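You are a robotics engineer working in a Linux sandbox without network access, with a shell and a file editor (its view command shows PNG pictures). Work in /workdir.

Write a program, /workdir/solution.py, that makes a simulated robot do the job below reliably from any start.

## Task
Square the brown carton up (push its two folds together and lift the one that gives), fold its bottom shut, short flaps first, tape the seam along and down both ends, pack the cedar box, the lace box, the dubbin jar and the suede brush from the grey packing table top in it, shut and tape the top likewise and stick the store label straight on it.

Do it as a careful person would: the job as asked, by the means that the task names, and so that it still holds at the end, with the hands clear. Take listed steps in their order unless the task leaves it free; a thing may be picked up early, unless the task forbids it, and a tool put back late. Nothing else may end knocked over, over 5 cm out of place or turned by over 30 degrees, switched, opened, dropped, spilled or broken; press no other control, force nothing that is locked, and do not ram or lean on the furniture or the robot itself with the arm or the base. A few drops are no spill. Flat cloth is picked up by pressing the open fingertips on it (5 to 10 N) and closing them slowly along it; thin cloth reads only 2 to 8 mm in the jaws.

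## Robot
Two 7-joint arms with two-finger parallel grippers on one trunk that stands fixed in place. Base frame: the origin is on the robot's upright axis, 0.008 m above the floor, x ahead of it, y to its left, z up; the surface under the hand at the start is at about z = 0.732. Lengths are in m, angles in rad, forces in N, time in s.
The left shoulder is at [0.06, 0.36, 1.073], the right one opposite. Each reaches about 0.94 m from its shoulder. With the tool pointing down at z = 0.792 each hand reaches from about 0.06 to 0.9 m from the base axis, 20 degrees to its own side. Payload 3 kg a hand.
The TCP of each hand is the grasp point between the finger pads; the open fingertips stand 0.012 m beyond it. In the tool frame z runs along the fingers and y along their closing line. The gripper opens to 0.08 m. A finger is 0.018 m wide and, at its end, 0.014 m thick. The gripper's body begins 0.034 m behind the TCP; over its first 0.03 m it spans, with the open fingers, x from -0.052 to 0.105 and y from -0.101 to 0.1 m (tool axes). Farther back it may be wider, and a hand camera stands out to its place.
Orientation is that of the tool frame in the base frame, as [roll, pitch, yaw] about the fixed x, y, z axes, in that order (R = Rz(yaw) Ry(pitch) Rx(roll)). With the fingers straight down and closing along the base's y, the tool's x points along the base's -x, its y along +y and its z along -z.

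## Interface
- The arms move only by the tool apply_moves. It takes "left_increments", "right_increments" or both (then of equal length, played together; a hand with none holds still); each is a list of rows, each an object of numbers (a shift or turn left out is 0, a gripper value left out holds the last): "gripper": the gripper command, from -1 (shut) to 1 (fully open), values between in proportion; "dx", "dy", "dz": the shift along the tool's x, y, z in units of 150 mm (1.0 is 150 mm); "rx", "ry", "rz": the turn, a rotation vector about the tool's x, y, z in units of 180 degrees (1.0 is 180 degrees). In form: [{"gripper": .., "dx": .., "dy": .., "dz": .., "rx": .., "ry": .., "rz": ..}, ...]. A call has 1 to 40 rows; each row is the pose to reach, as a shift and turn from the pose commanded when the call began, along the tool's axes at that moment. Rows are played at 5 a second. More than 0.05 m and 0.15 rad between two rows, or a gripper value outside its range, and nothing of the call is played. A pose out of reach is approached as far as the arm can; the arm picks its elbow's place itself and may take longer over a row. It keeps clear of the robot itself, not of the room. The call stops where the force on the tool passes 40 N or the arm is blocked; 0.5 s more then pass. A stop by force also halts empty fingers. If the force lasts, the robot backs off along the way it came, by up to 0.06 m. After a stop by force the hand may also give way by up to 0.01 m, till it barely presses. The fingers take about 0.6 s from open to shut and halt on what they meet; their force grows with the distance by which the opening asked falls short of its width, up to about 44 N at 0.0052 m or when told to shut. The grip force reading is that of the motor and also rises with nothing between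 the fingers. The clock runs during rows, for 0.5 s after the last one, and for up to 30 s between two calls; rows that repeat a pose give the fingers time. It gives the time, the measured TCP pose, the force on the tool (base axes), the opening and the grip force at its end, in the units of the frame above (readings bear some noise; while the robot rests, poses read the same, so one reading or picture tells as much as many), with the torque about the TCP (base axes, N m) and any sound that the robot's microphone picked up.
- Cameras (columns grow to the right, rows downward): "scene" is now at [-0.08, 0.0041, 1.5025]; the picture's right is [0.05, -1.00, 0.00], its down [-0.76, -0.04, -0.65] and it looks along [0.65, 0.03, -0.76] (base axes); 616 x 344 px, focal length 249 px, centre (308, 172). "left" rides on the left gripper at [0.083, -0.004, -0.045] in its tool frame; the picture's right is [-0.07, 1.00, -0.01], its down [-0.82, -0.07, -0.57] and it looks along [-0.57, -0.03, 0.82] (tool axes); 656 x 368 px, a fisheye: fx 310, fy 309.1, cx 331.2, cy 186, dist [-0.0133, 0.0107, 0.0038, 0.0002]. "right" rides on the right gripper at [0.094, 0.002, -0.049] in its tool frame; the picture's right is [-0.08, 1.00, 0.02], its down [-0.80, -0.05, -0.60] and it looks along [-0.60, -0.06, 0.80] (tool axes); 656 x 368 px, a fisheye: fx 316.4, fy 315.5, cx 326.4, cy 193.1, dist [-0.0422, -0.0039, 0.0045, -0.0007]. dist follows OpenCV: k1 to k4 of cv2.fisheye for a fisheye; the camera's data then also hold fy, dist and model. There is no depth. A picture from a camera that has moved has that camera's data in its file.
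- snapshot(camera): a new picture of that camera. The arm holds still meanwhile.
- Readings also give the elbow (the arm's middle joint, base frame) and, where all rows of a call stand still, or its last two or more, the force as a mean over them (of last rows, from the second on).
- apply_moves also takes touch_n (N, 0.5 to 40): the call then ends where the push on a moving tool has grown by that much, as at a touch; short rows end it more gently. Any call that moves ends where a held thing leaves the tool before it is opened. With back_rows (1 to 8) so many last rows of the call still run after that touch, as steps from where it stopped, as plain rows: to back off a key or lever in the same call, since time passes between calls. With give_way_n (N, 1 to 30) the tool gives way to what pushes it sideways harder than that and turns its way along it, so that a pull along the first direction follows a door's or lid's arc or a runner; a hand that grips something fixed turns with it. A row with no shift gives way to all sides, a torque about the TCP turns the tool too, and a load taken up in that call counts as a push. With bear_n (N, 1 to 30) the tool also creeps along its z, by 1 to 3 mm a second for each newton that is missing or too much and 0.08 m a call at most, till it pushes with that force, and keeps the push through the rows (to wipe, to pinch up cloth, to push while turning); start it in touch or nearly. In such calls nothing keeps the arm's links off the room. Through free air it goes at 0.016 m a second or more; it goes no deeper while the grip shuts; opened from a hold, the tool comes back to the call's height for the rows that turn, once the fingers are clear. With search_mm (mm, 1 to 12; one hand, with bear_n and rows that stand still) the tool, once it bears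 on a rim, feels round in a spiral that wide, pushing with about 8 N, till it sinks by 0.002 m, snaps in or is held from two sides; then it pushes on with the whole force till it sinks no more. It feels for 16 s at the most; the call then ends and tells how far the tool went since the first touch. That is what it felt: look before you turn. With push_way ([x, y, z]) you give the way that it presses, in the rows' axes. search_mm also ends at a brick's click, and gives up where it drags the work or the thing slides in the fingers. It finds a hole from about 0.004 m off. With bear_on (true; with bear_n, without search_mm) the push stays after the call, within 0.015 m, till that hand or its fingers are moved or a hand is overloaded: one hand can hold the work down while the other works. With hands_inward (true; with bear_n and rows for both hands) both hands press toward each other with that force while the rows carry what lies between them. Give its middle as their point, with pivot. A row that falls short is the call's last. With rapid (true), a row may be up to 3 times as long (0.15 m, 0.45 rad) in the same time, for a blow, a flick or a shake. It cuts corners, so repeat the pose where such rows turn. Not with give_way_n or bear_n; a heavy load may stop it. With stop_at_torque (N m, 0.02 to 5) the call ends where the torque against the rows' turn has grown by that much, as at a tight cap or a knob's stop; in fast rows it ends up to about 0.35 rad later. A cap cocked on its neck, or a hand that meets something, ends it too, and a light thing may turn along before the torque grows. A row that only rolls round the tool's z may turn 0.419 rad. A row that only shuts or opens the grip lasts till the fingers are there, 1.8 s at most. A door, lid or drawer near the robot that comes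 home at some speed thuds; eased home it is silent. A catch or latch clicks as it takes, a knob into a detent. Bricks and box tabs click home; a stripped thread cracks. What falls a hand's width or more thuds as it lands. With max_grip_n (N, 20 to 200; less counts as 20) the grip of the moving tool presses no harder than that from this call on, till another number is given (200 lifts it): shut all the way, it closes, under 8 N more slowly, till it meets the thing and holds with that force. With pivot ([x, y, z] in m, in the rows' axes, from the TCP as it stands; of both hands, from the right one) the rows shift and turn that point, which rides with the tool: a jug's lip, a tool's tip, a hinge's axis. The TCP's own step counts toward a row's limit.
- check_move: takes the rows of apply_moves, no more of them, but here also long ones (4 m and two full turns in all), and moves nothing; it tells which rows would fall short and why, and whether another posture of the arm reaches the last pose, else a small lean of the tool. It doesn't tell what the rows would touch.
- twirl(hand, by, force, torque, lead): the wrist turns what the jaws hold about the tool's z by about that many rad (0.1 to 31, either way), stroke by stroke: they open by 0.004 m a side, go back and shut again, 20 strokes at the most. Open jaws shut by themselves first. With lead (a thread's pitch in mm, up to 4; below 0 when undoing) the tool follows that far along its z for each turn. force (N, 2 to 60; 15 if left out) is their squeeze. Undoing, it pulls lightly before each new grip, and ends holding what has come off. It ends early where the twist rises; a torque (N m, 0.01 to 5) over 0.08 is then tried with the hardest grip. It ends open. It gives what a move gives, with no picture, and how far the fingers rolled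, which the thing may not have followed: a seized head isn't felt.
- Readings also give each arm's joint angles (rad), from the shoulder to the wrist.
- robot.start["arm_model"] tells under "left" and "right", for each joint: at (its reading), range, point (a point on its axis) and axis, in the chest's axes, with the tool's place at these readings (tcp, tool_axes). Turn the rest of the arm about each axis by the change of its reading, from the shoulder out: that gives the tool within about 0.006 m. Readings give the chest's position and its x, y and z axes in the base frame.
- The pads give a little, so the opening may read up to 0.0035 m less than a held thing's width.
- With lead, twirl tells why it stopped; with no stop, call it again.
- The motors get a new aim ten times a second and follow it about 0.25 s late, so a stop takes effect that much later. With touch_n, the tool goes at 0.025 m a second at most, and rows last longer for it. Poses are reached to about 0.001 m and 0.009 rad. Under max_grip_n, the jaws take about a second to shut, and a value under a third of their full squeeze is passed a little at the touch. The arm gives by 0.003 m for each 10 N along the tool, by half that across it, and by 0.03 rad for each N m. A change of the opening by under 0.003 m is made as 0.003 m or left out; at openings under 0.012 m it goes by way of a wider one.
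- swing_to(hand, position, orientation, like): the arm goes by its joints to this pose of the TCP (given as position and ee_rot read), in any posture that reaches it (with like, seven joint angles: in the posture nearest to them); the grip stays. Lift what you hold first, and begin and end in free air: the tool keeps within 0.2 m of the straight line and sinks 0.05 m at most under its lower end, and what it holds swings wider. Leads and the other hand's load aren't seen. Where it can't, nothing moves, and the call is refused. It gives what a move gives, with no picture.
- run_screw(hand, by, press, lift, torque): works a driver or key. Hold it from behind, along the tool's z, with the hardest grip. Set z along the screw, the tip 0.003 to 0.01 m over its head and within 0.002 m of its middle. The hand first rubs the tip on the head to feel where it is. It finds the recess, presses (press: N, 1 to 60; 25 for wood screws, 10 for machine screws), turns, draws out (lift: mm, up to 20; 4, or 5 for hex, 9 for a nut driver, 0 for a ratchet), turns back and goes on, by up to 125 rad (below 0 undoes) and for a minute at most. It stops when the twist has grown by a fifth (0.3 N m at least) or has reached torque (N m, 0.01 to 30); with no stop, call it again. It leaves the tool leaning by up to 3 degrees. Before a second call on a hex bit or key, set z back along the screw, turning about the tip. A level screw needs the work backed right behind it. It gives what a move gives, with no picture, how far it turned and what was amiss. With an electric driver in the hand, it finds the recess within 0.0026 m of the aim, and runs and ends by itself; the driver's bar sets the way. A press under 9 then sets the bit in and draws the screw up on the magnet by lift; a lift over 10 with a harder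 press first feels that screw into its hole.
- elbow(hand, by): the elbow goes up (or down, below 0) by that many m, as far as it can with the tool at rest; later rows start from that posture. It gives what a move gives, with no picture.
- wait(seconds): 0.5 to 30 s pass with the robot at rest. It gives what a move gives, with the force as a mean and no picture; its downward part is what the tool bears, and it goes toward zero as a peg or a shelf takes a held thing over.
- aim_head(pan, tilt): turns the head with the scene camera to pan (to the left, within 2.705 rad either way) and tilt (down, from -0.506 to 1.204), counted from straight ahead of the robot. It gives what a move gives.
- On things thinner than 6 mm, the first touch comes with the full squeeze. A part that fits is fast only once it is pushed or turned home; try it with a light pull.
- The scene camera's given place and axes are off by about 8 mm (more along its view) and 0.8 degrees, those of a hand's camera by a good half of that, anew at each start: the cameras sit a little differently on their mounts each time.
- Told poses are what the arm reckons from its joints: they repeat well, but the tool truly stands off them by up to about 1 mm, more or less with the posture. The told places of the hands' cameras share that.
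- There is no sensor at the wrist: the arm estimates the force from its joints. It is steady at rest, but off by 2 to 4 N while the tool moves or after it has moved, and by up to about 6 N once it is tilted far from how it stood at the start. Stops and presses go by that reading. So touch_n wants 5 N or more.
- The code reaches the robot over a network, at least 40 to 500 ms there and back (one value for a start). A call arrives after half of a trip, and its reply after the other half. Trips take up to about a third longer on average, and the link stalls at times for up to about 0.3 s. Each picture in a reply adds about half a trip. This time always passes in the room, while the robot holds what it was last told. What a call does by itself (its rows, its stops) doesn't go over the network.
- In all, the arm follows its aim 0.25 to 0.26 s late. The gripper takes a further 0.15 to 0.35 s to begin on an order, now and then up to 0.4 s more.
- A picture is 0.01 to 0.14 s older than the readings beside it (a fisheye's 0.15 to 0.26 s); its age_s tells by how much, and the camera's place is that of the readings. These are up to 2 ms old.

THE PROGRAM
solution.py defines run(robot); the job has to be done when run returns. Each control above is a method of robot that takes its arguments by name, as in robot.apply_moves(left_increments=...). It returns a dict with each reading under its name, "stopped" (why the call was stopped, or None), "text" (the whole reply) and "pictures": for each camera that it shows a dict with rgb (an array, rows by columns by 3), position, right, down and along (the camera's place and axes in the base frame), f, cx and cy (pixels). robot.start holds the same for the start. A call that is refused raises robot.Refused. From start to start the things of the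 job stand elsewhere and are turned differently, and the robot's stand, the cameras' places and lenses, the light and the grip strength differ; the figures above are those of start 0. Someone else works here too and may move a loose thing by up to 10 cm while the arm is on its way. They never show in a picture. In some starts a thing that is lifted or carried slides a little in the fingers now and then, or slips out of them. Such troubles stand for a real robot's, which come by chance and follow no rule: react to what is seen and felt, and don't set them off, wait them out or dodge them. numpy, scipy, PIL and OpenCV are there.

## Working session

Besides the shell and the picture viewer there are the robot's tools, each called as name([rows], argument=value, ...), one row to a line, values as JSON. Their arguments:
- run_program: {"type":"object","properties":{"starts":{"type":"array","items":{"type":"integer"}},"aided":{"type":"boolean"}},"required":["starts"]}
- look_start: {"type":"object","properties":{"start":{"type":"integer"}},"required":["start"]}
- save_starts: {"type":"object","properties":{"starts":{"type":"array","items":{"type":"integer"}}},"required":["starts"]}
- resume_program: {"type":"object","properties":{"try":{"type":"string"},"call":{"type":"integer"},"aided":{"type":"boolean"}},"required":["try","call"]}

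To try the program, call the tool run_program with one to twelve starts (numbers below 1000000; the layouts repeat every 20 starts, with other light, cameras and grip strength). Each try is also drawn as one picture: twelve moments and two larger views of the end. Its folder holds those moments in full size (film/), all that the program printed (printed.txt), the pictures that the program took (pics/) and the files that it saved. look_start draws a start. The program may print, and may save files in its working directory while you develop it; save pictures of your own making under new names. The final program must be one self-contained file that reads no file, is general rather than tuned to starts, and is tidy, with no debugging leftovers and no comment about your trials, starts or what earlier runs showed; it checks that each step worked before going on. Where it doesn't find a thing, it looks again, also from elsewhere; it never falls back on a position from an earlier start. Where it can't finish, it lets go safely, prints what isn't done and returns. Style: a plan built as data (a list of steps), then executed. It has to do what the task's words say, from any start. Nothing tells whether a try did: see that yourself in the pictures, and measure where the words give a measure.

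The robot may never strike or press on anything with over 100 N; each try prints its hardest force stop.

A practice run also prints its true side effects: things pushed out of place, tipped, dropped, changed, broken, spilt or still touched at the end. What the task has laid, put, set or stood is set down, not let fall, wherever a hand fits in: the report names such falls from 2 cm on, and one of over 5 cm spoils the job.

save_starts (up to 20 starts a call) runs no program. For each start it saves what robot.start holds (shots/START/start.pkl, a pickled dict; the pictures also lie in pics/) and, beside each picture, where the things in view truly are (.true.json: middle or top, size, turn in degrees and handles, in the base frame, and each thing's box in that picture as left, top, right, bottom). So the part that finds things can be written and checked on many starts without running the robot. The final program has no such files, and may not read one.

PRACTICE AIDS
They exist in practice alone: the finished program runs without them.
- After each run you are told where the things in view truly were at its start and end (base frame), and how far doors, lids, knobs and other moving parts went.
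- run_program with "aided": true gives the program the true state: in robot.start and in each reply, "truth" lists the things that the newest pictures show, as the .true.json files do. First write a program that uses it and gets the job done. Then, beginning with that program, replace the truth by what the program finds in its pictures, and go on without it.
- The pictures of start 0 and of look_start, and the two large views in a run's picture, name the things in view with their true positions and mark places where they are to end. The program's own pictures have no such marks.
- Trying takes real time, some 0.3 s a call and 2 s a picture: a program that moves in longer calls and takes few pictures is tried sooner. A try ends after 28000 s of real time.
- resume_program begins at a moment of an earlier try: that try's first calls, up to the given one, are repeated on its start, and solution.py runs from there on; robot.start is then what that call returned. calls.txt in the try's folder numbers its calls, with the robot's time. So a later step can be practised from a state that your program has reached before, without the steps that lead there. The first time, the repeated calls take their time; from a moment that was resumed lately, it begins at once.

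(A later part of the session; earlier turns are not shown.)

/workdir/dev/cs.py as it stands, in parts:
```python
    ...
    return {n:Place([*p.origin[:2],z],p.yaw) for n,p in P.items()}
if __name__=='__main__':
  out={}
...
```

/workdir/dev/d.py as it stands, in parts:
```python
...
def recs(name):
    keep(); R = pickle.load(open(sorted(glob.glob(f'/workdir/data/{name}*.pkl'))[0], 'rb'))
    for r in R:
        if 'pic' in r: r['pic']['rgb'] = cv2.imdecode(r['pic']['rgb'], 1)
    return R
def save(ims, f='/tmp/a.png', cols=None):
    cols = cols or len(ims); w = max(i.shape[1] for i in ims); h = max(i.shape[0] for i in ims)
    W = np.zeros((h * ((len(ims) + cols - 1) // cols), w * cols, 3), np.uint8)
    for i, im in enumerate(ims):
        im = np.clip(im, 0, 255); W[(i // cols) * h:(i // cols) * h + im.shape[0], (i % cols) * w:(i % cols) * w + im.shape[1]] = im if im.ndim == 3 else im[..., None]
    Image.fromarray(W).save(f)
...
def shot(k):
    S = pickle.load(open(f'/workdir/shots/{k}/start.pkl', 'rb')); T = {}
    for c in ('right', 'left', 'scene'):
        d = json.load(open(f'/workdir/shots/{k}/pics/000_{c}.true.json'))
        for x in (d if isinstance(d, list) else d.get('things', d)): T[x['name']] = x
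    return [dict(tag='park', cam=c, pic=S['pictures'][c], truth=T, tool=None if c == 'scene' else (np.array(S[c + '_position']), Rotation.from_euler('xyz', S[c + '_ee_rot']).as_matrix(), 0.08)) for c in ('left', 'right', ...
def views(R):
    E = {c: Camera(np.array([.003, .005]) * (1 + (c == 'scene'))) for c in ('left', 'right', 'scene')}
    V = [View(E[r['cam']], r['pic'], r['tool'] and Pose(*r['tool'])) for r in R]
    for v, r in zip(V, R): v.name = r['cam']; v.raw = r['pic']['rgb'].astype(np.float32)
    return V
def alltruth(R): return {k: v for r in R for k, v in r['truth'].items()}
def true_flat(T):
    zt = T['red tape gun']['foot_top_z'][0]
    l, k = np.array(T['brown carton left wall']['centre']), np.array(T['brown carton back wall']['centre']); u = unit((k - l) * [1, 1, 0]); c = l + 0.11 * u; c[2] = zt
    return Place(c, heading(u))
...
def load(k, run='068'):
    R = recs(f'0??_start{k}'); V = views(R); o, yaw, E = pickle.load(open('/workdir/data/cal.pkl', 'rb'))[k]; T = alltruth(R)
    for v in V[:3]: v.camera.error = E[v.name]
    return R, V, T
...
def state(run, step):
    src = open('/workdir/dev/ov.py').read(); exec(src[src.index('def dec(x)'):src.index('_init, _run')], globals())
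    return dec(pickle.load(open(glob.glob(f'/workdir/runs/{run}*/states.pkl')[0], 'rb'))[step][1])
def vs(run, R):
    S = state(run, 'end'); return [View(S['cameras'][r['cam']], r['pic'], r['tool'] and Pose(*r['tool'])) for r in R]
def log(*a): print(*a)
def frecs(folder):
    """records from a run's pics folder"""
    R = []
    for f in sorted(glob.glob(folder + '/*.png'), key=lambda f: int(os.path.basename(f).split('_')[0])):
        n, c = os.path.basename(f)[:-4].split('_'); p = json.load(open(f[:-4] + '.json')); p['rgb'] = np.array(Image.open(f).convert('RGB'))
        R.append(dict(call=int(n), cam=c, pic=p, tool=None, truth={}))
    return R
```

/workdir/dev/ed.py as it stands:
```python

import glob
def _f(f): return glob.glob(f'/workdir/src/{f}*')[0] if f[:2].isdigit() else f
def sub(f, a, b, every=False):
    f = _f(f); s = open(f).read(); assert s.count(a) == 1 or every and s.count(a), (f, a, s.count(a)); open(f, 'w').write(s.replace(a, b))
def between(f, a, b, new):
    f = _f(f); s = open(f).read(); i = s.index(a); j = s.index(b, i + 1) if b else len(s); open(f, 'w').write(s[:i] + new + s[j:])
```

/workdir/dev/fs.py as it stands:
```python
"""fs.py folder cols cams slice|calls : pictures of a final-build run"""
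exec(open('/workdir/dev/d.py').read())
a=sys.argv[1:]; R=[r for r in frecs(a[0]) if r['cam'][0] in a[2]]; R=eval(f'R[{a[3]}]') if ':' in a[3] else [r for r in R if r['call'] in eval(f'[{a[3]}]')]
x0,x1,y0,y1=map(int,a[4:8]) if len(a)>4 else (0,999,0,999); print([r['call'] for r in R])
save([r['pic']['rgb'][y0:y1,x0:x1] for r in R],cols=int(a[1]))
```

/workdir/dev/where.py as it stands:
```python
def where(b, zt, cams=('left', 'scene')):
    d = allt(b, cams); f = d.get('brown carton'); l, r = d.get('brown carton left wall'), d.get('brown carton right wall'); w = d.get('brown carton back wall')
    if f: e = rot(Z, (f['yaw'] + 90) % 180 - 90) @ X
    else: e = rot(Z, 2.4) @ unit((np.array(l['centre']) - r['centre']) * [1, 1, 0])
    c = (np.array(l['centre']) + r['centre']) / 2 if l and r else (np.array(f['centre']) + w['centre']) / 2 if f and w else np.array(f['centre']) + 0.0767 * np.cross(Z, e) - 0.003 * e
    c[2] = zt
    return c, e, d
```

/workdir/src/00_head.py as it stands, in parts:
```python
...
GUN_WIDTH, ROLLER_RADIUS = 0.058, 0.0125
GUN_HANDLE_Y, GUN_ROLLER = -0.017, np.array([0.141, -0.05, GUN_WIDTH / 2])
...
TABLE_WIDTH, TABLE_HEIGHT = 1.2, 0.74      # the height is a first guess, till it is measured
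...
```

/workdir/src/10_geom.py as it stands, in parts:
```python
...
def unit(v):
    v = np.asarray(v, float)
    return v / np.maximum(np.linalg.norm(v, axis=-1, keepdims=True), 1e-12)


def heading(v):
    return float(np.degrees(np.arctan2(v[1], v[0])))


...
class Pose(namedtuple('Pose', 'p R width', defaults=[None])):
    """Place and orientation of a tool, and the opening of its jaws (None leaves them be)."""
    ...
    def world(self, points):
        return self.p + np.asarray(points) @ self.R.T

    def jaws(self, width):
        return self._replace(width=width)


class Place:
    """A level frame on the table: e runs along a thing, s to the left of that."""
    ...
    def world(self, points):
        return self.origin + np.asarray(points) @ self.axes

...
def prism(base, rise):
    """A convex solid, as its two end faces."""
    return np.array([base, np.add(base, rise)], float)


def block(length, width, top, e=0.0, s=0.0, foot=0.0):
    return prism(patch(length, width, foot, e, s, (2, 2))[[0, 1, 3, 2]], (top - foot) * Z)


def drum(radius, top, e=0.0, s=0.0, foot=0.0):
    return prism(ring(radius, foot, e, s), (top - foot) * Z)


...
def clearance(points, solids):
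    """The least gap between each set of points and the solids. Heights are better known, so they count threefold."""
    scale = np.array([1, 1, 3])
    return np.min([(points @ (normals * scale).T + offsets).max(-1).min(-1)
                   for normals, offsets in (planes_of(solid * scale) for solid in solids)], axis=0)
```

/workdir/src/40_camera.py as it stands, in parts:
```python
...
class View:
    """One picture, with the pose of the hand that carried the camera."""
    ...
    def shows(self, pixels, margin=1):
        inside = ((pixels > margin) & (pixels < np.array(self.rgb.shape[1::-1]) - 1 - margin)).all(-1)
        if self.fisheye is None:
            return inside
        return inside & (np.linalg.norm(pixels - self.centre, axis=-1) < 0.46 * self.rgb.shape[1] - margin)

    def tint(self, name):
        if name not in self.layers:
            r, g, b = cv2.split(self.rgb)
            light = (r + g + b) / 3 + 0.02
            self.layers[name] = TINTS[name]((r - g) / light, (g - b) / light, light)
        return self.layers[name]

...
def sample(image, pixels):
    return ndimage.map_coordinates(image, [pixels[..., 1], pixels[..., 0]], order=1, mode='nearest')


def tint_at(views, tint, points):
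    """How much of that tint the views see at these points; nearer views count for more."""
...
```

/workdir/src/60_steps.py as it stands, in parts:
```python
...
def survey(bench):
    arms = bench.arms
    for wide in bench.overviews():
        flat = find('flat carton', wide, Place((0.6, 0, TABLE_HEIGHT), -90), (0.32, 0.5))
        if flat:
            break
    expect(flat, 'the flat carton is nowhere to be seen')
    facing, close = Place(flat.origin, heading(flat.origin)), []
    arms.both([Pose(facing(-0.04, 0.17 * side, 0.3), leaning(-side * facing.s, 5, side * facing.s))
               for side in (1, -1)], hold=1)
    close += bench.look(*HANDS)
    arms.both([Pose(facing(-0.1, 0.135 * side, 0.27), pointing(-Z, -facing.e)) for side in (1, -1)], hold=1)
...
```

View /tmp/a.png

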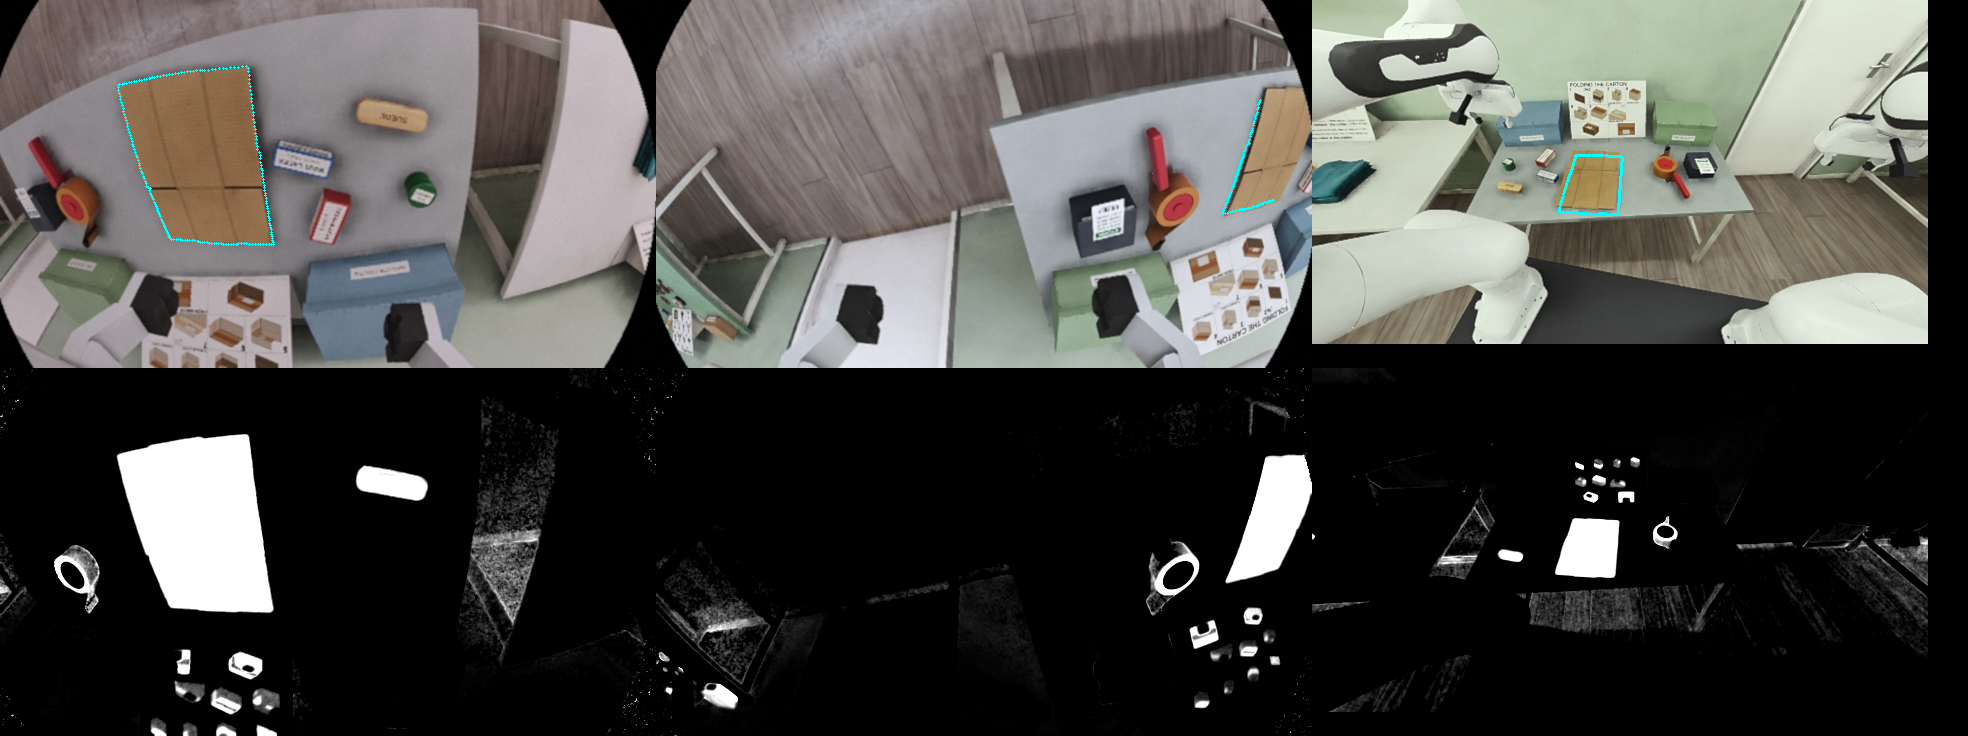

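View /workdir/runs/115_start158/film.png

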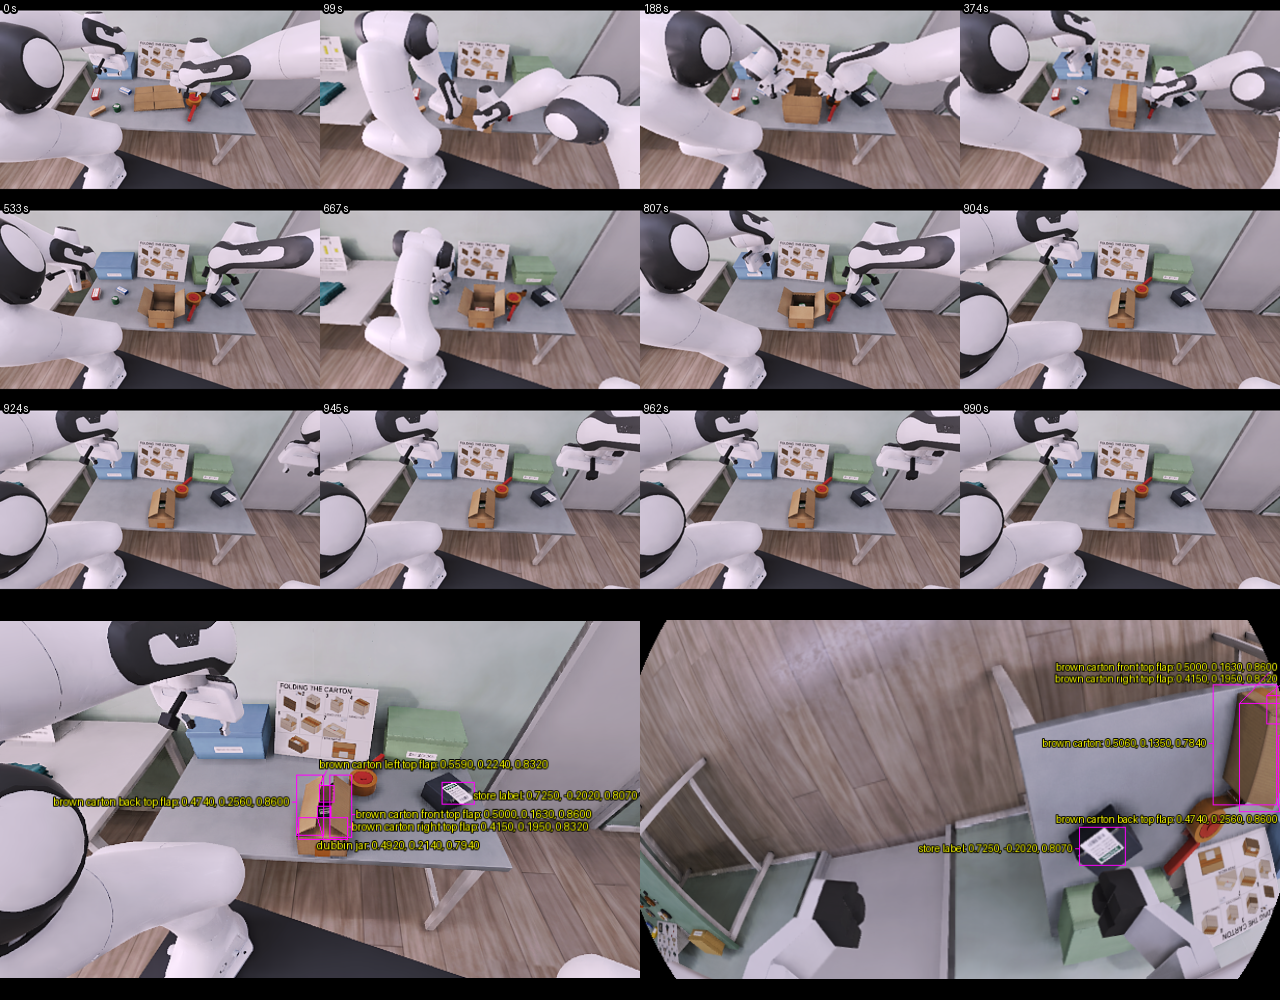

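View /workdir/runs/115_start159/film.png

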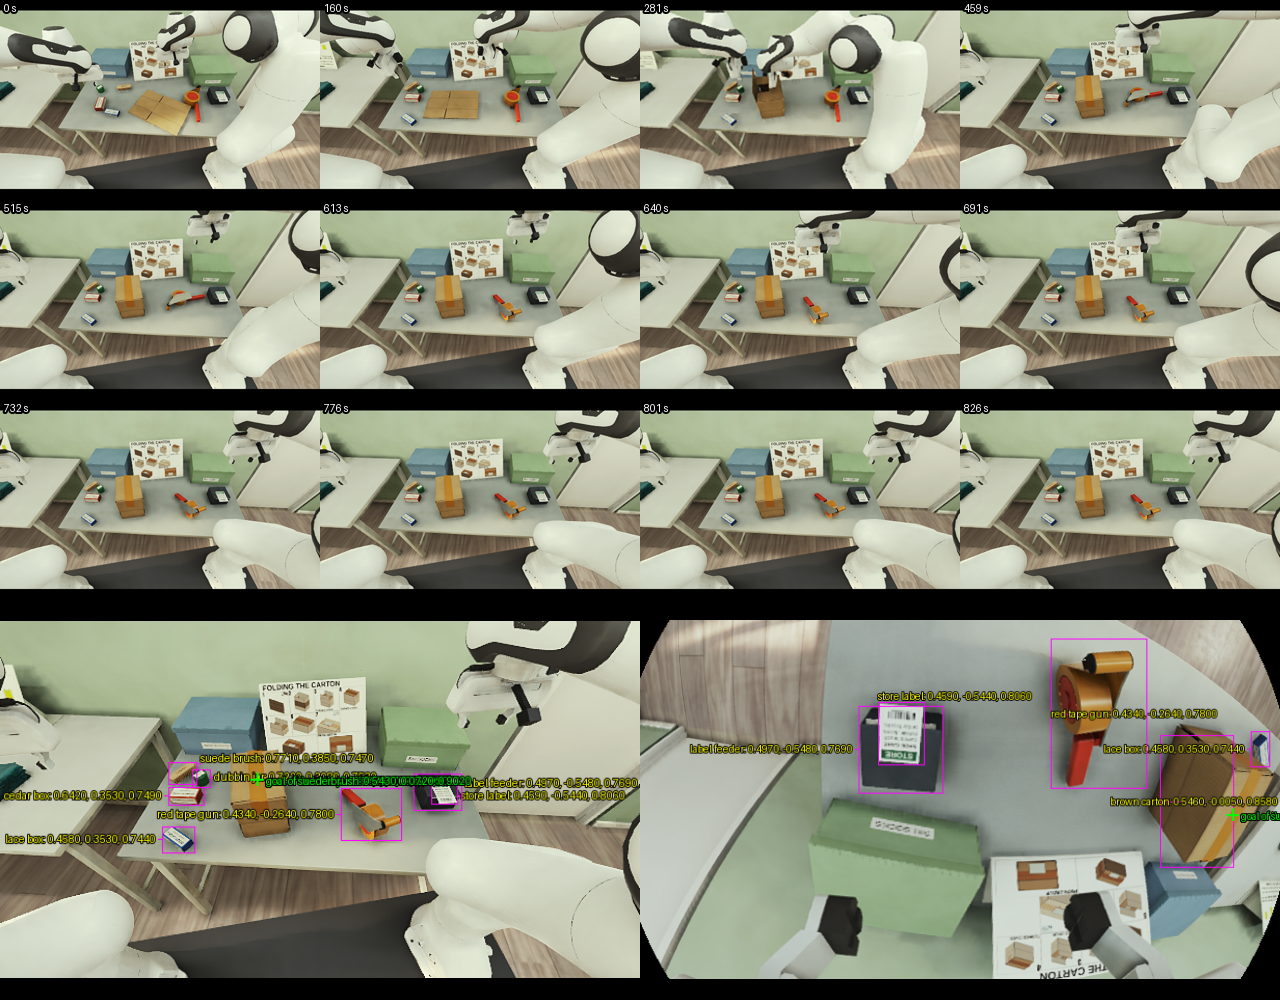

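```bash
cd /workdir; grep -h -B3 "^FAIL Slipped('the right" runs/*/log.txt | cut -c1-190 | head -70; grep -l "^FAIL Slipped('the right" runs/*/log.txt
```

```text
  #175 t274 L1338 l [0.514 0.076 0.936] F[-1  2 14] w33.8 r* [ 0.499 -0.209  0.777] F[0 1 0] w50.0 
  #176 t276 L1339 l [0.514 0.076 0.936] F[-1  2 14] w33.8 r* [ 0.499 -0.209  0.777] F[0 0 0] w22.0 
  #177 t278 L1546 l [0.514 0.076 0.936] F[ 1  2 12] w33.8 r* [ 0.5   -0.21   0.873] F[ 2 -1  0] w3.6 stopped in row 9 (right hand): the held thing left the tool; the commanded pose is now th
FAIL Slipped('the right hand is empty') [1870, 1608, 1546, 348, 335, 382]
--
  #255 t409 L1338 l [0.534 0.057 0.936] F[-4  0 15] w34.9 r* [ 0.465 -0.233  0.777] F[1 0 1] w50.0 
  #256 t411 L1339 l [0.534 0.057 0.936] F[-4  0 15] w34.9 r* [ 0.464 -0.234  0.777] F[1 0 1] w22.0 
  #257 t413 L1546 l [0.534 0.057 0.936] F[-3  0 14] w34.9 r* [ 0.473 -0.235  0.847] F[0 0 0] w0.0 stopped in row 6 (right hand): the held thing left the tool; the commanded pose is now the m
FAIL Slipped('the right hand is empty') [1870, 1608, 1546, 348, 335, 382]
--
GUN in hand [-0.047  0.017  0.002] tilt 90
  #252 t484 L1553 l [0.555 0.3   1.066] F[ 0 -1  0] w80.1 r* [ 0.507 -0.353  0.957] F[-2  0 -7] w22.1 
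  #253 t489 L1554 l [0.554 0.3   1.066] F[ 1  0 -1] w80.1 r* [ 0.506 -0.351  0.898] F[-1  0 -2] w0.0 stopped in row 22 (right hand): the held thing left the tool; the commanded pose is now t
FAIL Slipped('the right hand is empty') [1930, 1633, 1554, 348, 335, 382]
--
  #154 t293 L1555 l [0.449 0.169 0.937] F[-3  0 18] w33.5 r* [ 0.627 -0.129  0.787] F[ 1 -1  1] w26.9 
  #155 t295 L1556 l [0.449 0.169 0.937] F[-3  0 17] w33.5 r* [ 0.626 -0.129  0.786] F[ 2 -1  1] w21.8 
  #156 t297 L1558 l [0.449 0.169 0.937] F[-3  0 18] w33.5 r* [ 0.6   -0.14   0.864] F[ 1 -1  0] w0.0 stopped in row 8 (right hand): the held thing left the tool; the commanded pose is now th
FAIL Slipped('the right hand is empty') [1954, 1655, 1558, 347, 334, 381]
--
  #184 t342 L1561 l [0.499 0.065 0.929] F[-1  0 18] w34.8 r* [ 0.517 -0.364  0.925] F[-1  0 -7] w22.1 
  #185 t343 L1659 l [0.499 0.065 0.929] F[-4  1 19] w34.8 r* [ 0.517 -0.364  1.024] F[-1 -1 -7] w22.1 
  #186 t345 L1610 l [0.499 0.065 0.929] F[-1  0 17] w34.8 r* [ 0.626 -0.207  1.137] F[-2  0 -3] w0.0 stopped in row 6 (right hand): the held thing left the tool; the commanded pose is now th
FAIL Slipped('the right hand is empty') [1957, 1660, 1610, 347, 334, 381]
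--
  #182 t351 L1623 l [0.495 0.062 0.924] F[-3  0 19] w33.8 r* [ 0.519 -0.232  0.919] F[-3  0 -7] w21.9 
  #183 t352 L1799 l [0.495 0.062 0.924] F[-2 -1 18] w33.9 r* [ 0.519 -0.232  1.019] F[-4 -1 -7] w21.9 
  #184 t354 L1748 l [0.496 0.062 0.924] F[-2 -2 17] w33.9 r* [ 0.59  -0.181  1.101] F[-3 -1 -3] w0.0 stopped in row 4 (right hand): the held thing left the tool; the commanded pose is now th
FAIL Slipped('the right hand is empty') [2113, 1800, 1748, 350, 337, 398]
--
  #168 t366 L1642 l [0.493 0.048 0.925] F[-2  1 17] w34.0 r* [ 0.488 -0.353  0.766] F[1 1 0] w27.0 
  #169 t368 L1643 l [0.493 0.048 0.925] F[-2  0 18] w34.0 r* [ 0.488 -0.353  0.765] F[0 0 2] w22.0 
  #170 t370 L1645 l [0.493 0.048 0.925] F[-2  1 17] w34.0 r* [ 0.495 -0.356  0.836] F[0 1 0] w0.0 stopped in row 6 (right hand): the held thing left the tool; the commanded pose is now the m
FAIL Slipped('the right hand is empty') [2149, 1822, 1645, 353, 340, 401]
--
  #498 t897 L1643 l [0.448 0.201 0.85 ] F[-5  2 16] w34.8 r* [0.595 0.017 0.765] F[-3  0  0] w27.1 
  #499 t899 L1644 l [0.448 0.201 0.85 ] F[-5  2 17] w34.8 r* [0.595 0.017 0.765] F[-2  0  2] w22.0 
  #500 t901 L1646 l [0.448 0.201 0.85 ] F[-5  3 20] w34.8 r* [0.578 0.02  0.826] F[-1 -1 -2] w0.0 stopped in row 5 (right hand): the held thing left the tool; the commanded pose is now the m
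FAIL Slipped('the right hand is empty') [2150, 1823, 1646, 353, 340, 401]
--
  #143 t276 L1646 l [0.482 0.068 0.94 ] F[-3  3 17] w33.9 r* [ 0.521 -0.224  0.935] F[-2 -2  3] w21.8 
  #144 t277 L1824 l [0.482 0.068 0.94 ] F[-2  2 20] w33.9 r* [ 0.52  -0.224  1.035] F[-4 -4  1] w21.8 
  #145 t280 L1772 l [0.482 0.069 0.94 ] F[-2  2 17] w33.9 r* [ 0.692 -0.095  1.255] F[-2 -1  8] w0.0 stopped in row 8 (right hand): the held thing left the tool; the commanded pose is now th
FAIL Slipped('the right hand is empty') [2150, 1825, 1772, 353, 340, 401]
--
  #142 t273 L1667 l [0.48  0.066 0.94 ] F[-2  3 19] w33.9 r* [ 0.611 -0.232  0.781] F[-2  0  2] w26.9 
  #143 t276 L1668 l [0.48  0.066 0.94 ] F[-2  3 19] w33.9 r* [ 0.611 -0.232  0.782] F[-1  0  2] w21.8 
  #144 t277 L1670 l [0.48  0.066 0.94 ] F[-2  3 18] w33.9 r* [ 0.59  -0.23   0.844] F[0 0 2] w0.0 stopped in row 5 (right hand): the held thing left the tool; the commanded pose is now the m
FAIL Slipped('the right hand is empty') [2180, 1850, 1670, 363, 348, 411]
runs/083_start111/log.txt
runs/084_start114/log.txt
runs/086_start103/log.txt
runs/088_start114/log.txt
runs/094_start120/log.txt
runs/100_start149/log.txt
runs/111_start1038/log.txt
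runs/111_start1176/log.txt
runs/114_start1176/log.txt
```

```bash
cd /workdir
cat > /tmp/t.py <<'EOF'
exec(open('/workdir/dev/d.py').read())
R=[r for r in frecs('data/pics115/162') if r['cam']=='scene' and r['call']>440]
print([r['call'] for r in R])
out=[];last=None
for r in R:
    im=r['pic']['rgb'][110:270,240:480]; v=views([r])[0]; m=v.tint('scarlet')[110:270,240:480]
    if m.sum()>60 and (last is None or np.abs(m-last).sum()>0.7*m.sum()):
        last=m; im=cv2.resize(im,None,fx=1.3,fy=1.3); cv2.putText(im,str(r['call']),(2,14),0,.5,(255,255,0),1); out.append(im)
save(out[:20],cols=5)
EOF
python3 /tmp/t.py
```

```text
[447, 452, 515, 518, 521, 525, 553, 556, 559, 565, 568, 571, 578, 581, 584, 590, 593, 596, 609, 612, 615, 621, 624, 627, 634, 637, 640, 646, 649, 652, 659, 662, 665, 671, 674, 677, 684, 687, 690, 696, 699, 702, 709, 712, 715, 721, 724, 727, 741, 744, 747, 753, 756, 759, 766, 769, 772, 778, 781, 784, 791, 794, 797, 803, 806, 809, 816, 819, 822, 828, 831, 834, 841, 844, 847, 853, 856, 859, 866, 869, 872, 878, 881, 884, 891, 894, 897, 903, 906, 909, 923, 926, 929, 935, 938, 941, 948, 951, 954, 960, 963, 966, 979, 982, 985, 991, 994, 997, 1004, 1007, 1010, 1016, 1019, 1022, 1041, 1044, 1047, 1053, 1056, 1059]
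```

View /tmp/a.png

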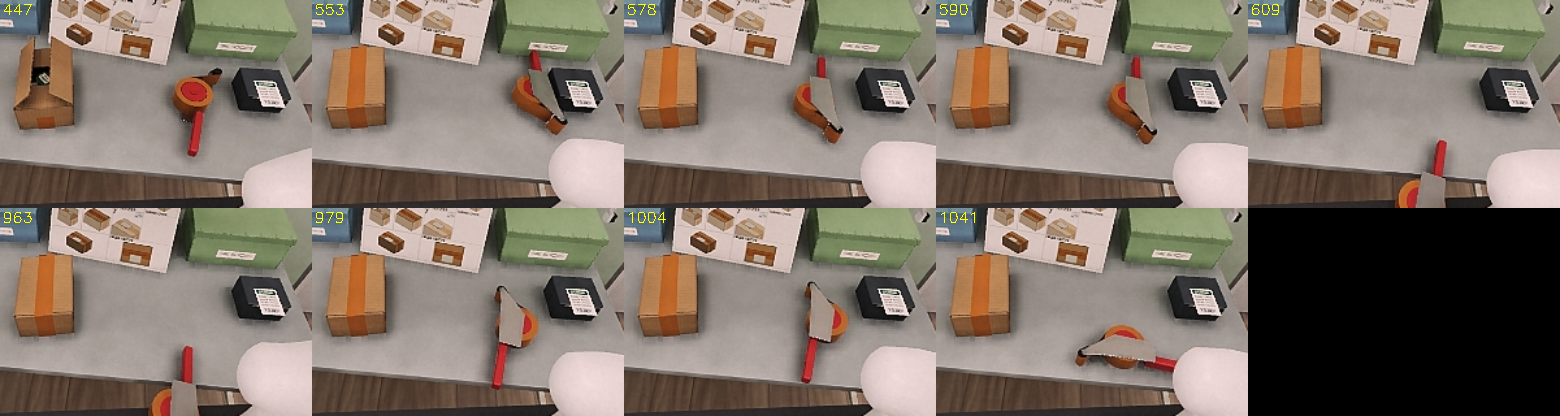

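```bash
cd /workdir && grep -c FALLEN runs/*/log.txt | grep -v ':0' | tr '\n' ' '; ls data | tr '\n' ' ' | cut -c1-1500; df -h . | tail -1; nproc; cat > /tmp/t.py <<'EOF'
exec(open('/workdir/dev/d.py').read())
out=[]
for k,calls in ((159,None),(162,None),(158,None)):
    R=[r for r in frecs(f'data/pics115/{k}') if r['cam']=='right']; V=views(R); seen=[]
    for r,v in zip(R,V):
        if r['call']<{159:250,162:440,158:440}[k]: continue
        m=cv2.GaussianBlur(np.float32(v.tint('scarlet')),(0,0),25)*cv2.GaussianBlur(np.float32(v.tint('orange')),(0,0),25); y,x=np.unravel_index(m.argmax(),m.shape)
        if 70<y<270 and 120<x<540 and all(np.hypot(x-a,y-b)>12 for a,b in seen) and m.max()>0.01:
            seen.append((x,y)); im=cv2.resize(r['pic']['rgb'][max(0,y-90):y+90,x-90:x+90],None,fx=1.5,fy=1.5,interpolation=cv2.INTER_CUBIC); cv2.putText(im,f"{k}:{r['call']}",(2,14),0,.5,(255,255,0),1); out.append(im)
print(len(out)); save(out[:18],cols=6)
print(json.dumps([x for x in json.load(open('shots/0/pics/000_right.true.json')) if 'gun' in x['name']]) if isinstance(json.load(open('shots/0/pics/000_right.true.json')),list) else shot(0)[0]['truth']['red tape gun'])
EOF
python3 /tmp/t.py
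```

```text
runs/089_start119/log.txt:3 runs/090_start119/log.txt:4 runs/091_start119/log.txt:30 runs/092_start114/log.txt:16 runs/093_start115/log.txt:23 runs/094_start120/log.txt:4 runs/100_start149/log.txt:1 runs/111_start1038/log.txt:1 runs/111_start1176/log.txt:5 runs/112_start1176/log.txt:6 runs/113_start1176/log.txt:7 runs/114_start1176/log.txt:1 060 061 066_start22.pkl 066_start27.pkl 068_start100.pkl 068_start101.pkl 068_start102.pkl 068_start103.pkl 068_start104.pkl 068_start105.pkl 068_start106.pkl 068_start107.pkl 068_start108.pkl 068_start109.pkl 069_start104.pkl 070_start104.pkl 071_start104.pkl 072_start104.pkl 073_start104.pkl 074_start104.pkl 075_start110.pkl 075_start111.pkl 075_start112.pkl 075_start113.pkl 075_start114.pkl 075_start115.pkl 075_start116.pkl 075_start117.pkl 075_start118.pkl 075_start119.pkl 076_start113.pkl 077_start113.pkl 078_start113.pkl 079_start113.pkl 079_start115.pkl 079_start118.pkl 079_start119.pkl 080_start0.pkl 081_start10.pkl 082_start10.pkl 083_start107.pkl 083_start111.pkl 083_start112.pkl 083_start114.pkl 083_start117.pkl 083_start118.pkl 084_start100.pkl 084_start101.pkl 084_start102.pkl 084_start103.pkl 084_start111.pkl 084_start112.pkl 084_start114.pkl 084_start118.pkl 085_start103.pkl 086_start103.pkl 087_start102.pkl 087_start104.pkl 087_start105.pkl 087_start106.pkl 087_start108.pkl 087_start109.pkl 087_start110.pkl 087_start118.pkl 088_start103.pkl 088_start111.pkl 088_start113.pkl 088_start114.pkl 088_start115.pkl 088_start116.pkl 088_start118.pkl 088_start119.pkl 089_start119.pkl 090_start119.pkl 091_start119.pkl 092_start114.pkl 093_start115.pkl 094_start120.pkl 094_start121.pkl 094_start122.pkl 094_start123.pkl 094_start124.pkl 094_start125.pkl 094_start126.pkl 094_start127.pkl 095_start125.pkl 096_start128.pkl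 096_start129.pkl 096_start130.pkl 096_start131.pkl 09
/dev/vda        252G   14G   68G  17% /
2
19
{'name': 'red tape gun', 'centre': [0.563, -0.223, 0.761], 'size': [0.307, 0.125, 0.058], 'yaw': -9.0, 'tilt': 0, 'foot_top_z': [0.732, 0.79], 'handles': [[0.467, -0.225, 0.761]], 'box': [356, 143, 390, 208]}
```

View /tmp/a.png

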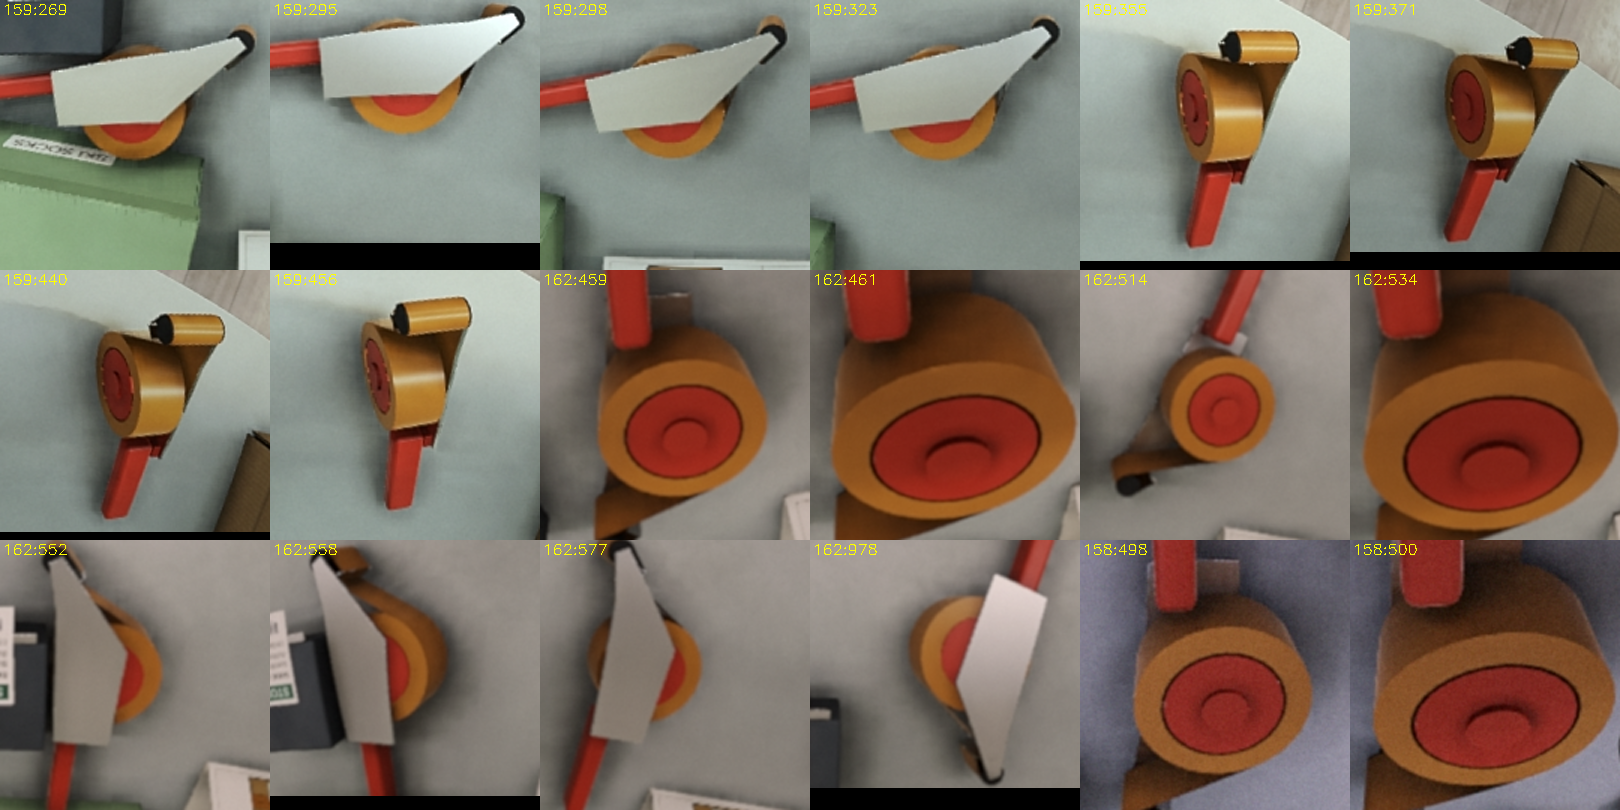

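```bash
cd /workdir && cat > /tmp/e.py <<'EOF'
exec(open('dev/ed.py').read())
sub('60', "Place((0.6, 0, TABLE_HEIGHT), -90), (0.32, 0.5))", "Place((0.6, 0, TABLE_HEIGHT), -90), (0.32, 0.5), agreement=0)")
sub('10', '''        return self.p + np.asarray(points) @ self.R.T

''', '''        return self.p + np.asarray(points) @ self.R.T

    def put(self, solids):
        return [self.world(solid) for solid in solids]

''')
open('src/47_gun.py', 'w').write('''# ---------------------------------------------------------------- the tape gun, however it lies

GUN_AXLE = np.array([0.036, 0.009, GUN_WIDTH / 2])
GUN_ROLL = drum(0.055, 0.055, *GUN_AXLE[:2], foot=0.004)
GUN_PARTS = [GUN_ROLL, block(0.13, 0.022, 0.044, -0.088, GUN_HANDLE_Y, foot=0.014),
             drum(ROLLER_RADIUS, 0.055, *GUN_ROLLER[:2], foot=0.004)]
GUN_PLATE = prism([(-0.044, -0.035, 0), (0.143, -0.056, 0), (0.15, -0.042, 0), (0.058, 0.029, 0), (-0.044, 0.019, 0)],
                  0.003 * Z)


@functools.lru_cache(None)
def gun_skin():
    """Points on the gun's coloured faces, their outward normals, and which are scarlet rather than orange."""
    grid = np.mgrid[-0.155:0.16:0.009, -0.067:0.07:0.009, 0.002:0.06:0.009].reshape(3, -1).T
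    skin = []
    for normals, offsets in map(planes_of, GUN_PARTS):
        heights = grid @ normals.T + offsets
        height, outward = heights.max(1, keepdims=True), normals[heights.argmax(1)]
        skin.append(np.hstack([grid - height * outward, outward])[np.abs(height[:, 0] + 0.001) < 0.0045])
    skin = np.random.default_rng(0).permutation(np.vstack(skin))
    points, normals = np.hsplit(skin[clearance(skin[:, None, :3], [GUN_PLATE]) > 0.004], 2)
    return points, normals, (points[:, 0] < -0.021) | (np.linalg.norm((points - GUN_AXLE)[:, :2], axis=1) < 0.037)


def gun_likeness(views, axles, turns, count):
    """How well the views show the gun with its axle at each of those places and turned so, judged at so many points."""
    points, normals, scarlet = (part[:count] for part in gun_skin())
    axes = turns.inv().as_matrix()
    points, normals, total = axles[:, None] + (points - GUN_AXLE) @ axes, normals @ axes, 0
    for view in views:
        pixels = view.pixels(points)
        facing = np.maximum((unit(view.position - points) * normals).sum(-1), 0) * view.shows(pixels)
        red, orange = sample(view.tint('scarlet'), pixels), sample(view.tint('orange'), pixels)
        total += (facing * (np.where(scarlet, red, orange * (1 - red)) - 0.4)).mean(1)
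    return total / len(views)


def find_fallen_gun(views, table):
    """The pose that looks most like the gun, bred from random ones with the handle on something scarlet; or None."""
    random = np.random.default_rng(0)
    spots = table.world(np.mgrid[-0.1:0.6:0.01, -0.65:0.65:0.01, 0.02:0.3:0.015].reshape(3, -1).T)
    redness = np.mean([tint_at([view], 'scarlet', spots) for view in views], axis=0) ** 6 + 1e-12
    turns = Rotation.from_quat(random.normal(size=(6000, 4)))
    handle = np.array([-0.1, GUN_HANDLE_Y, GUN_WIDTH / 2]) - GUN_AXLE
    axles = random.choice(spots, len(turns), p=redness / redness.sum()) - turns.apply(handle)
    for spread in np.geomspace(1, 0.03, 16):
        likeness = gun_likeness(views, axles, turns, int(80 / spread ** 0.6))
        best = np.argsort(-likeness)[np.arange(600) % int(5 + 75 * spread)]
        change = spread * random.normal(size=(600, 7)) * np.linspace(0, 1, 600)[:, None]
        spins = change[:, :3] * (0.5, 0.2, 0.2) + np.outer(random.choice([0, 0, 0, 0, 1, 2, 3], 600) * np.pi / 2, unit(handle))
        axles, turns = axles[best] + 0.02 * change[:, 3:6], turns[best] * Rotation.from_rotvec(spins)
    log('LIKE', likeness.max().round(3))  # DEV
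    return Pose(axles[0] - turns[0].apply(GUN_AXLE), turns[0].as_matrix()) if likeness.max() > 0.02 else None


''')
EOF
python3 /tmp/e.py; cat > dev/g1.py <<'EOF'
"""fallen-gun pose on recorded falls"""
exec(open('/workdir/dev/d.py').read())
import time
def wire(v,G,half=75):
    sc=1.5; im=cv2.resize(v.raw,None,fx=sc,fy=sc,interpolation=cv2.INTER_CUBIC).clip(0,255).astype(np.uint8)
    for s in G.put(GUN_PARTS+[GUN_PLATE]): cv2.polylines(im,[cv2.convexHull(np.int32(((v.pixels(s.reshape(-1,3))+.5)*sc-.5)*8))],True,(0,255,255),1,cv2.LINE_AA,3)
    return cv2.getRectSubPix(im,(260,260),tuple(float(x) for x in v.pixels(G.world([0,0,.03]))*sc))
def cases():
    for run in ('089_start119','090_start119','091_start119','092_start114','093_start115','094_start120','100_start149','111_start1038','111_start1176','112_start1176','113_start1176'):
        R=recs(run); S=state(run,'end'); last=None; call=0
        for l in open(f'/workdir/runs/{run}/log.txt'):
            if l.startswith('  #'): call=int(l.split()[0][1:])
            if l.startswith('FALLEN') and l!=last:
                last=l; rr=[r for r in R if r['call']<=call+2][-6:]; rr=[r for r in rr[:-1] if r['cam']!='scene']+rr[-1:]
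                yield run,call,vs(run,rr),S['things']['table'],eval(l[7:])
if __name__=='__main__':
    ims=[]; log=lambda *a: print(*a[1:],end=' ')
    for run,call,V,table,t in cases():
        t0=time.time(); G=find_fallen_gun(V,table)
        if not G: print(run,call,'none',t); continue
        print(len(ims),run[:3],call,f'{time.time()-t0:.0f}s',t[0] and ((G.world([0,0,.029])-t[0])*1000).round(),round(heading(G.R[:,0])),round(np.degrees(np.arccos(G.R[2,2]))),t[1:])
        ims.append(wire(V[0],G))
    save(ims[:28],cols=7)
EOF
python3 dev/g1.py
```

```text
Traceback (most recent call last):
  File "/workdir/dev/g1.py", line 18, in <module>
    for run,call,V,table,t in cases():
                              ~~~~~^^
  File "/workdir/dev/g1.py", line 15, in cases
    yield run,call,vs(run,rr),S['things']['table'],eval(l[7:])
                                                   ~~~~^^^^^^^
  File "<string>", line 1
    [   0.633   -0.422    0.732 -163.568] (1.1131527423858643, 0.36464088397790057) (array([   0.61 ,   -0.418,    0.755, -162.814]), 0.4101123595505618) {'name': 'red tape gun', 'centre': [0.651, -0.397, 0.78], 'size': [0.307, 0.125, 0.058], 'yaw': -174.0, 'tilt': 90, 'foot_top_z': [0.667, 0.894], 'handles': [[0.744, -0.388, 0.763]], 'call': 193}
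        ^^^^^^^^^^^^^^^^^^^^^^^^^^^^^^^^
SyntaxError: invalid syntax. Perhaps you forgot a comma?
```

```bash
cd /workdir && python3 - <<'EOF'
exec(open('dev/ed.py').read())
sub('dev/g1.py', '''            if l.startswith('FALLEN') and l!=last:
                last=l; rr=[r for r in R if r['call']<=call+2][-6:]; rr=[r for r in rr[:-1] if r['cam']!='scene']+rr[-1:]
                yield run,call,vs(run,rr),S['things']['table'],eval(l[7:])''', '''            if l.startswith('FALLEN'):
                rr=[r for r in R if r['call']<=call+2][-6:]; rr=[r for r in rr[:-1] if r['cam']!='scene']+rr[-1:]
                t=[alltruth(rr).get('red tape gun',{}).get(k) for k in ('centre','yaw','tilt')]
                if t[1:]!=last: last=t[1:]; yield run,call,vs(run,rr),S['things']['table'],t''')
sub('dev/d.py', "S = state(run, 'end'); return [View(S['cameras'][r['cam']], r['pic'], r['tool'] and Pose(*r['tool'])) for r in R]",
 "S = state(run, 'end'); V = [View(S['cameras'][r['cam']], r['pic'], r['tool'] and Pose(*r['tool'])) for r in R]\n    for v, r in zip(V, R): v.name = r['cam']; v.raw = r['pic']['rgb'].astype(np.float32)\n    return V")
EOF
timeout 550 python3 dev/g1.py
```

```text
0.025 0 089 192 3s [  54.   27. -108.] 79 98 [-174.0, 90]
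0.077 1 090 190 3s [ 3. -2. -3.] 153 88 [142.0, 0]
0.077 2 091 192 3s [  7.  -1. -15.] -136 82 [-147.0, 0]
0.026 3 091 209 3s [  76.   44. -173.] 141 108 [-13.0, 0]
0.062 4 091 241 3s [  8.   5. -38.] -38 96 [-57.0, 0]
0.025 5 091 258 3s [  70.   27. -156.] 153 90 [-13.0, 0]
0.115 6 091 293 3s [ 1.  2. -8.] 166 143 [152.0, 90]
0.028 7 091 325 3s [-28. -69. -79.] 144 15 [-167.0, 90]
0.013 091_start119 339 none [[0.641, -0.211, 0.76], -176.0, 0]
-0.001 091_start119 357 none [[0.487, -0.361, 0.76], -13.0, 0]
0.059 8 091 390 3s [ 9. -2. -7.] -129 70 [-138.0, 0]
0.014 091_start119 419 none [[0.484, -0.362, 0.76], -13.0, 0]
0.075 9 091 451 3s [ 4. -1. -6.] 173 90 [160.0, 0]
0.0 091_start119 480 none [[0.489, -0.364, 0.76], -14.0, 0]
0.107 10 092 202 3s [ 6. -4. -8.] -133 86 [-142.0, 0]
0.03 11 092 221 3s [ 90. -80. -59.] -40 120 [-44.0, 0]
0.113 12 092 256 2s [ 4. -3. -7.] -169 89 [178.0, 0]
0.092 13 092 288 3s [ 12.  -3. -22.] -30 81 [-45.0, 0]
0.037 14 092 322 3s [-5. -2. -6.] -158 169 [-171.0, 90]
0.053 15 092 338 3s [ 1.  1. -7.] -163 168 [-176.0, 90]
0.12 16 092 354 3s [ 3. -2. -3.] -163 88 [-175.0, 0]
0.114 17 092 373 3s [ 3. -0. -6.] -31 84 [-45.0, 0]
0.117 18 092 408 3s [ 7. -4. -8.] -125 87 [-134.0, 0]
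0.07 19 092 427 3s [ 13.  -4. -31.] -26 107 [-44.0, 0]
0.134 20 092 461 3s [ 3. -2. -6.] 151 91 [139.0, 0]
0.078 21 092 480 3s [ 13.  -2. -29.] -27 101 [-44.0, 0]
0.025 22 092 515 3s [-36. -36.   8.] 2 60 [-167.0, 0]
0.112 23 092 528 3s [ 5.  0. -6.] -154 91 [-166.0, 0]
0.103 24 092 547 3s [ 2. -1. -3.] -33 103 [-45.0, 0]
-0.011 093_start115 183 none [None, None, None]
0.114 25 094 201 2s [ 2.  1. -3.] 161 92 [148.0, 0]
0.131 26 094 227 3s [ 2.  1. -5.] 162 92 [149.0, 0]
0.099 27 094 247 3s [ 1. -1.  3.] 3 97 [-9.0, 0]
0.009 100_start149 188 none [[0.512, -0.375, 0.762], -27.0, 0]
0.136 28 111 518 3s None 4 90 [None, None]
0.096 29 111 162 3s None 114 91 [None, None]
0.095 30 112 162 3s None 115 86 [None, None]
0.099 31 113 162 3s None 116 87 [None, None]
```

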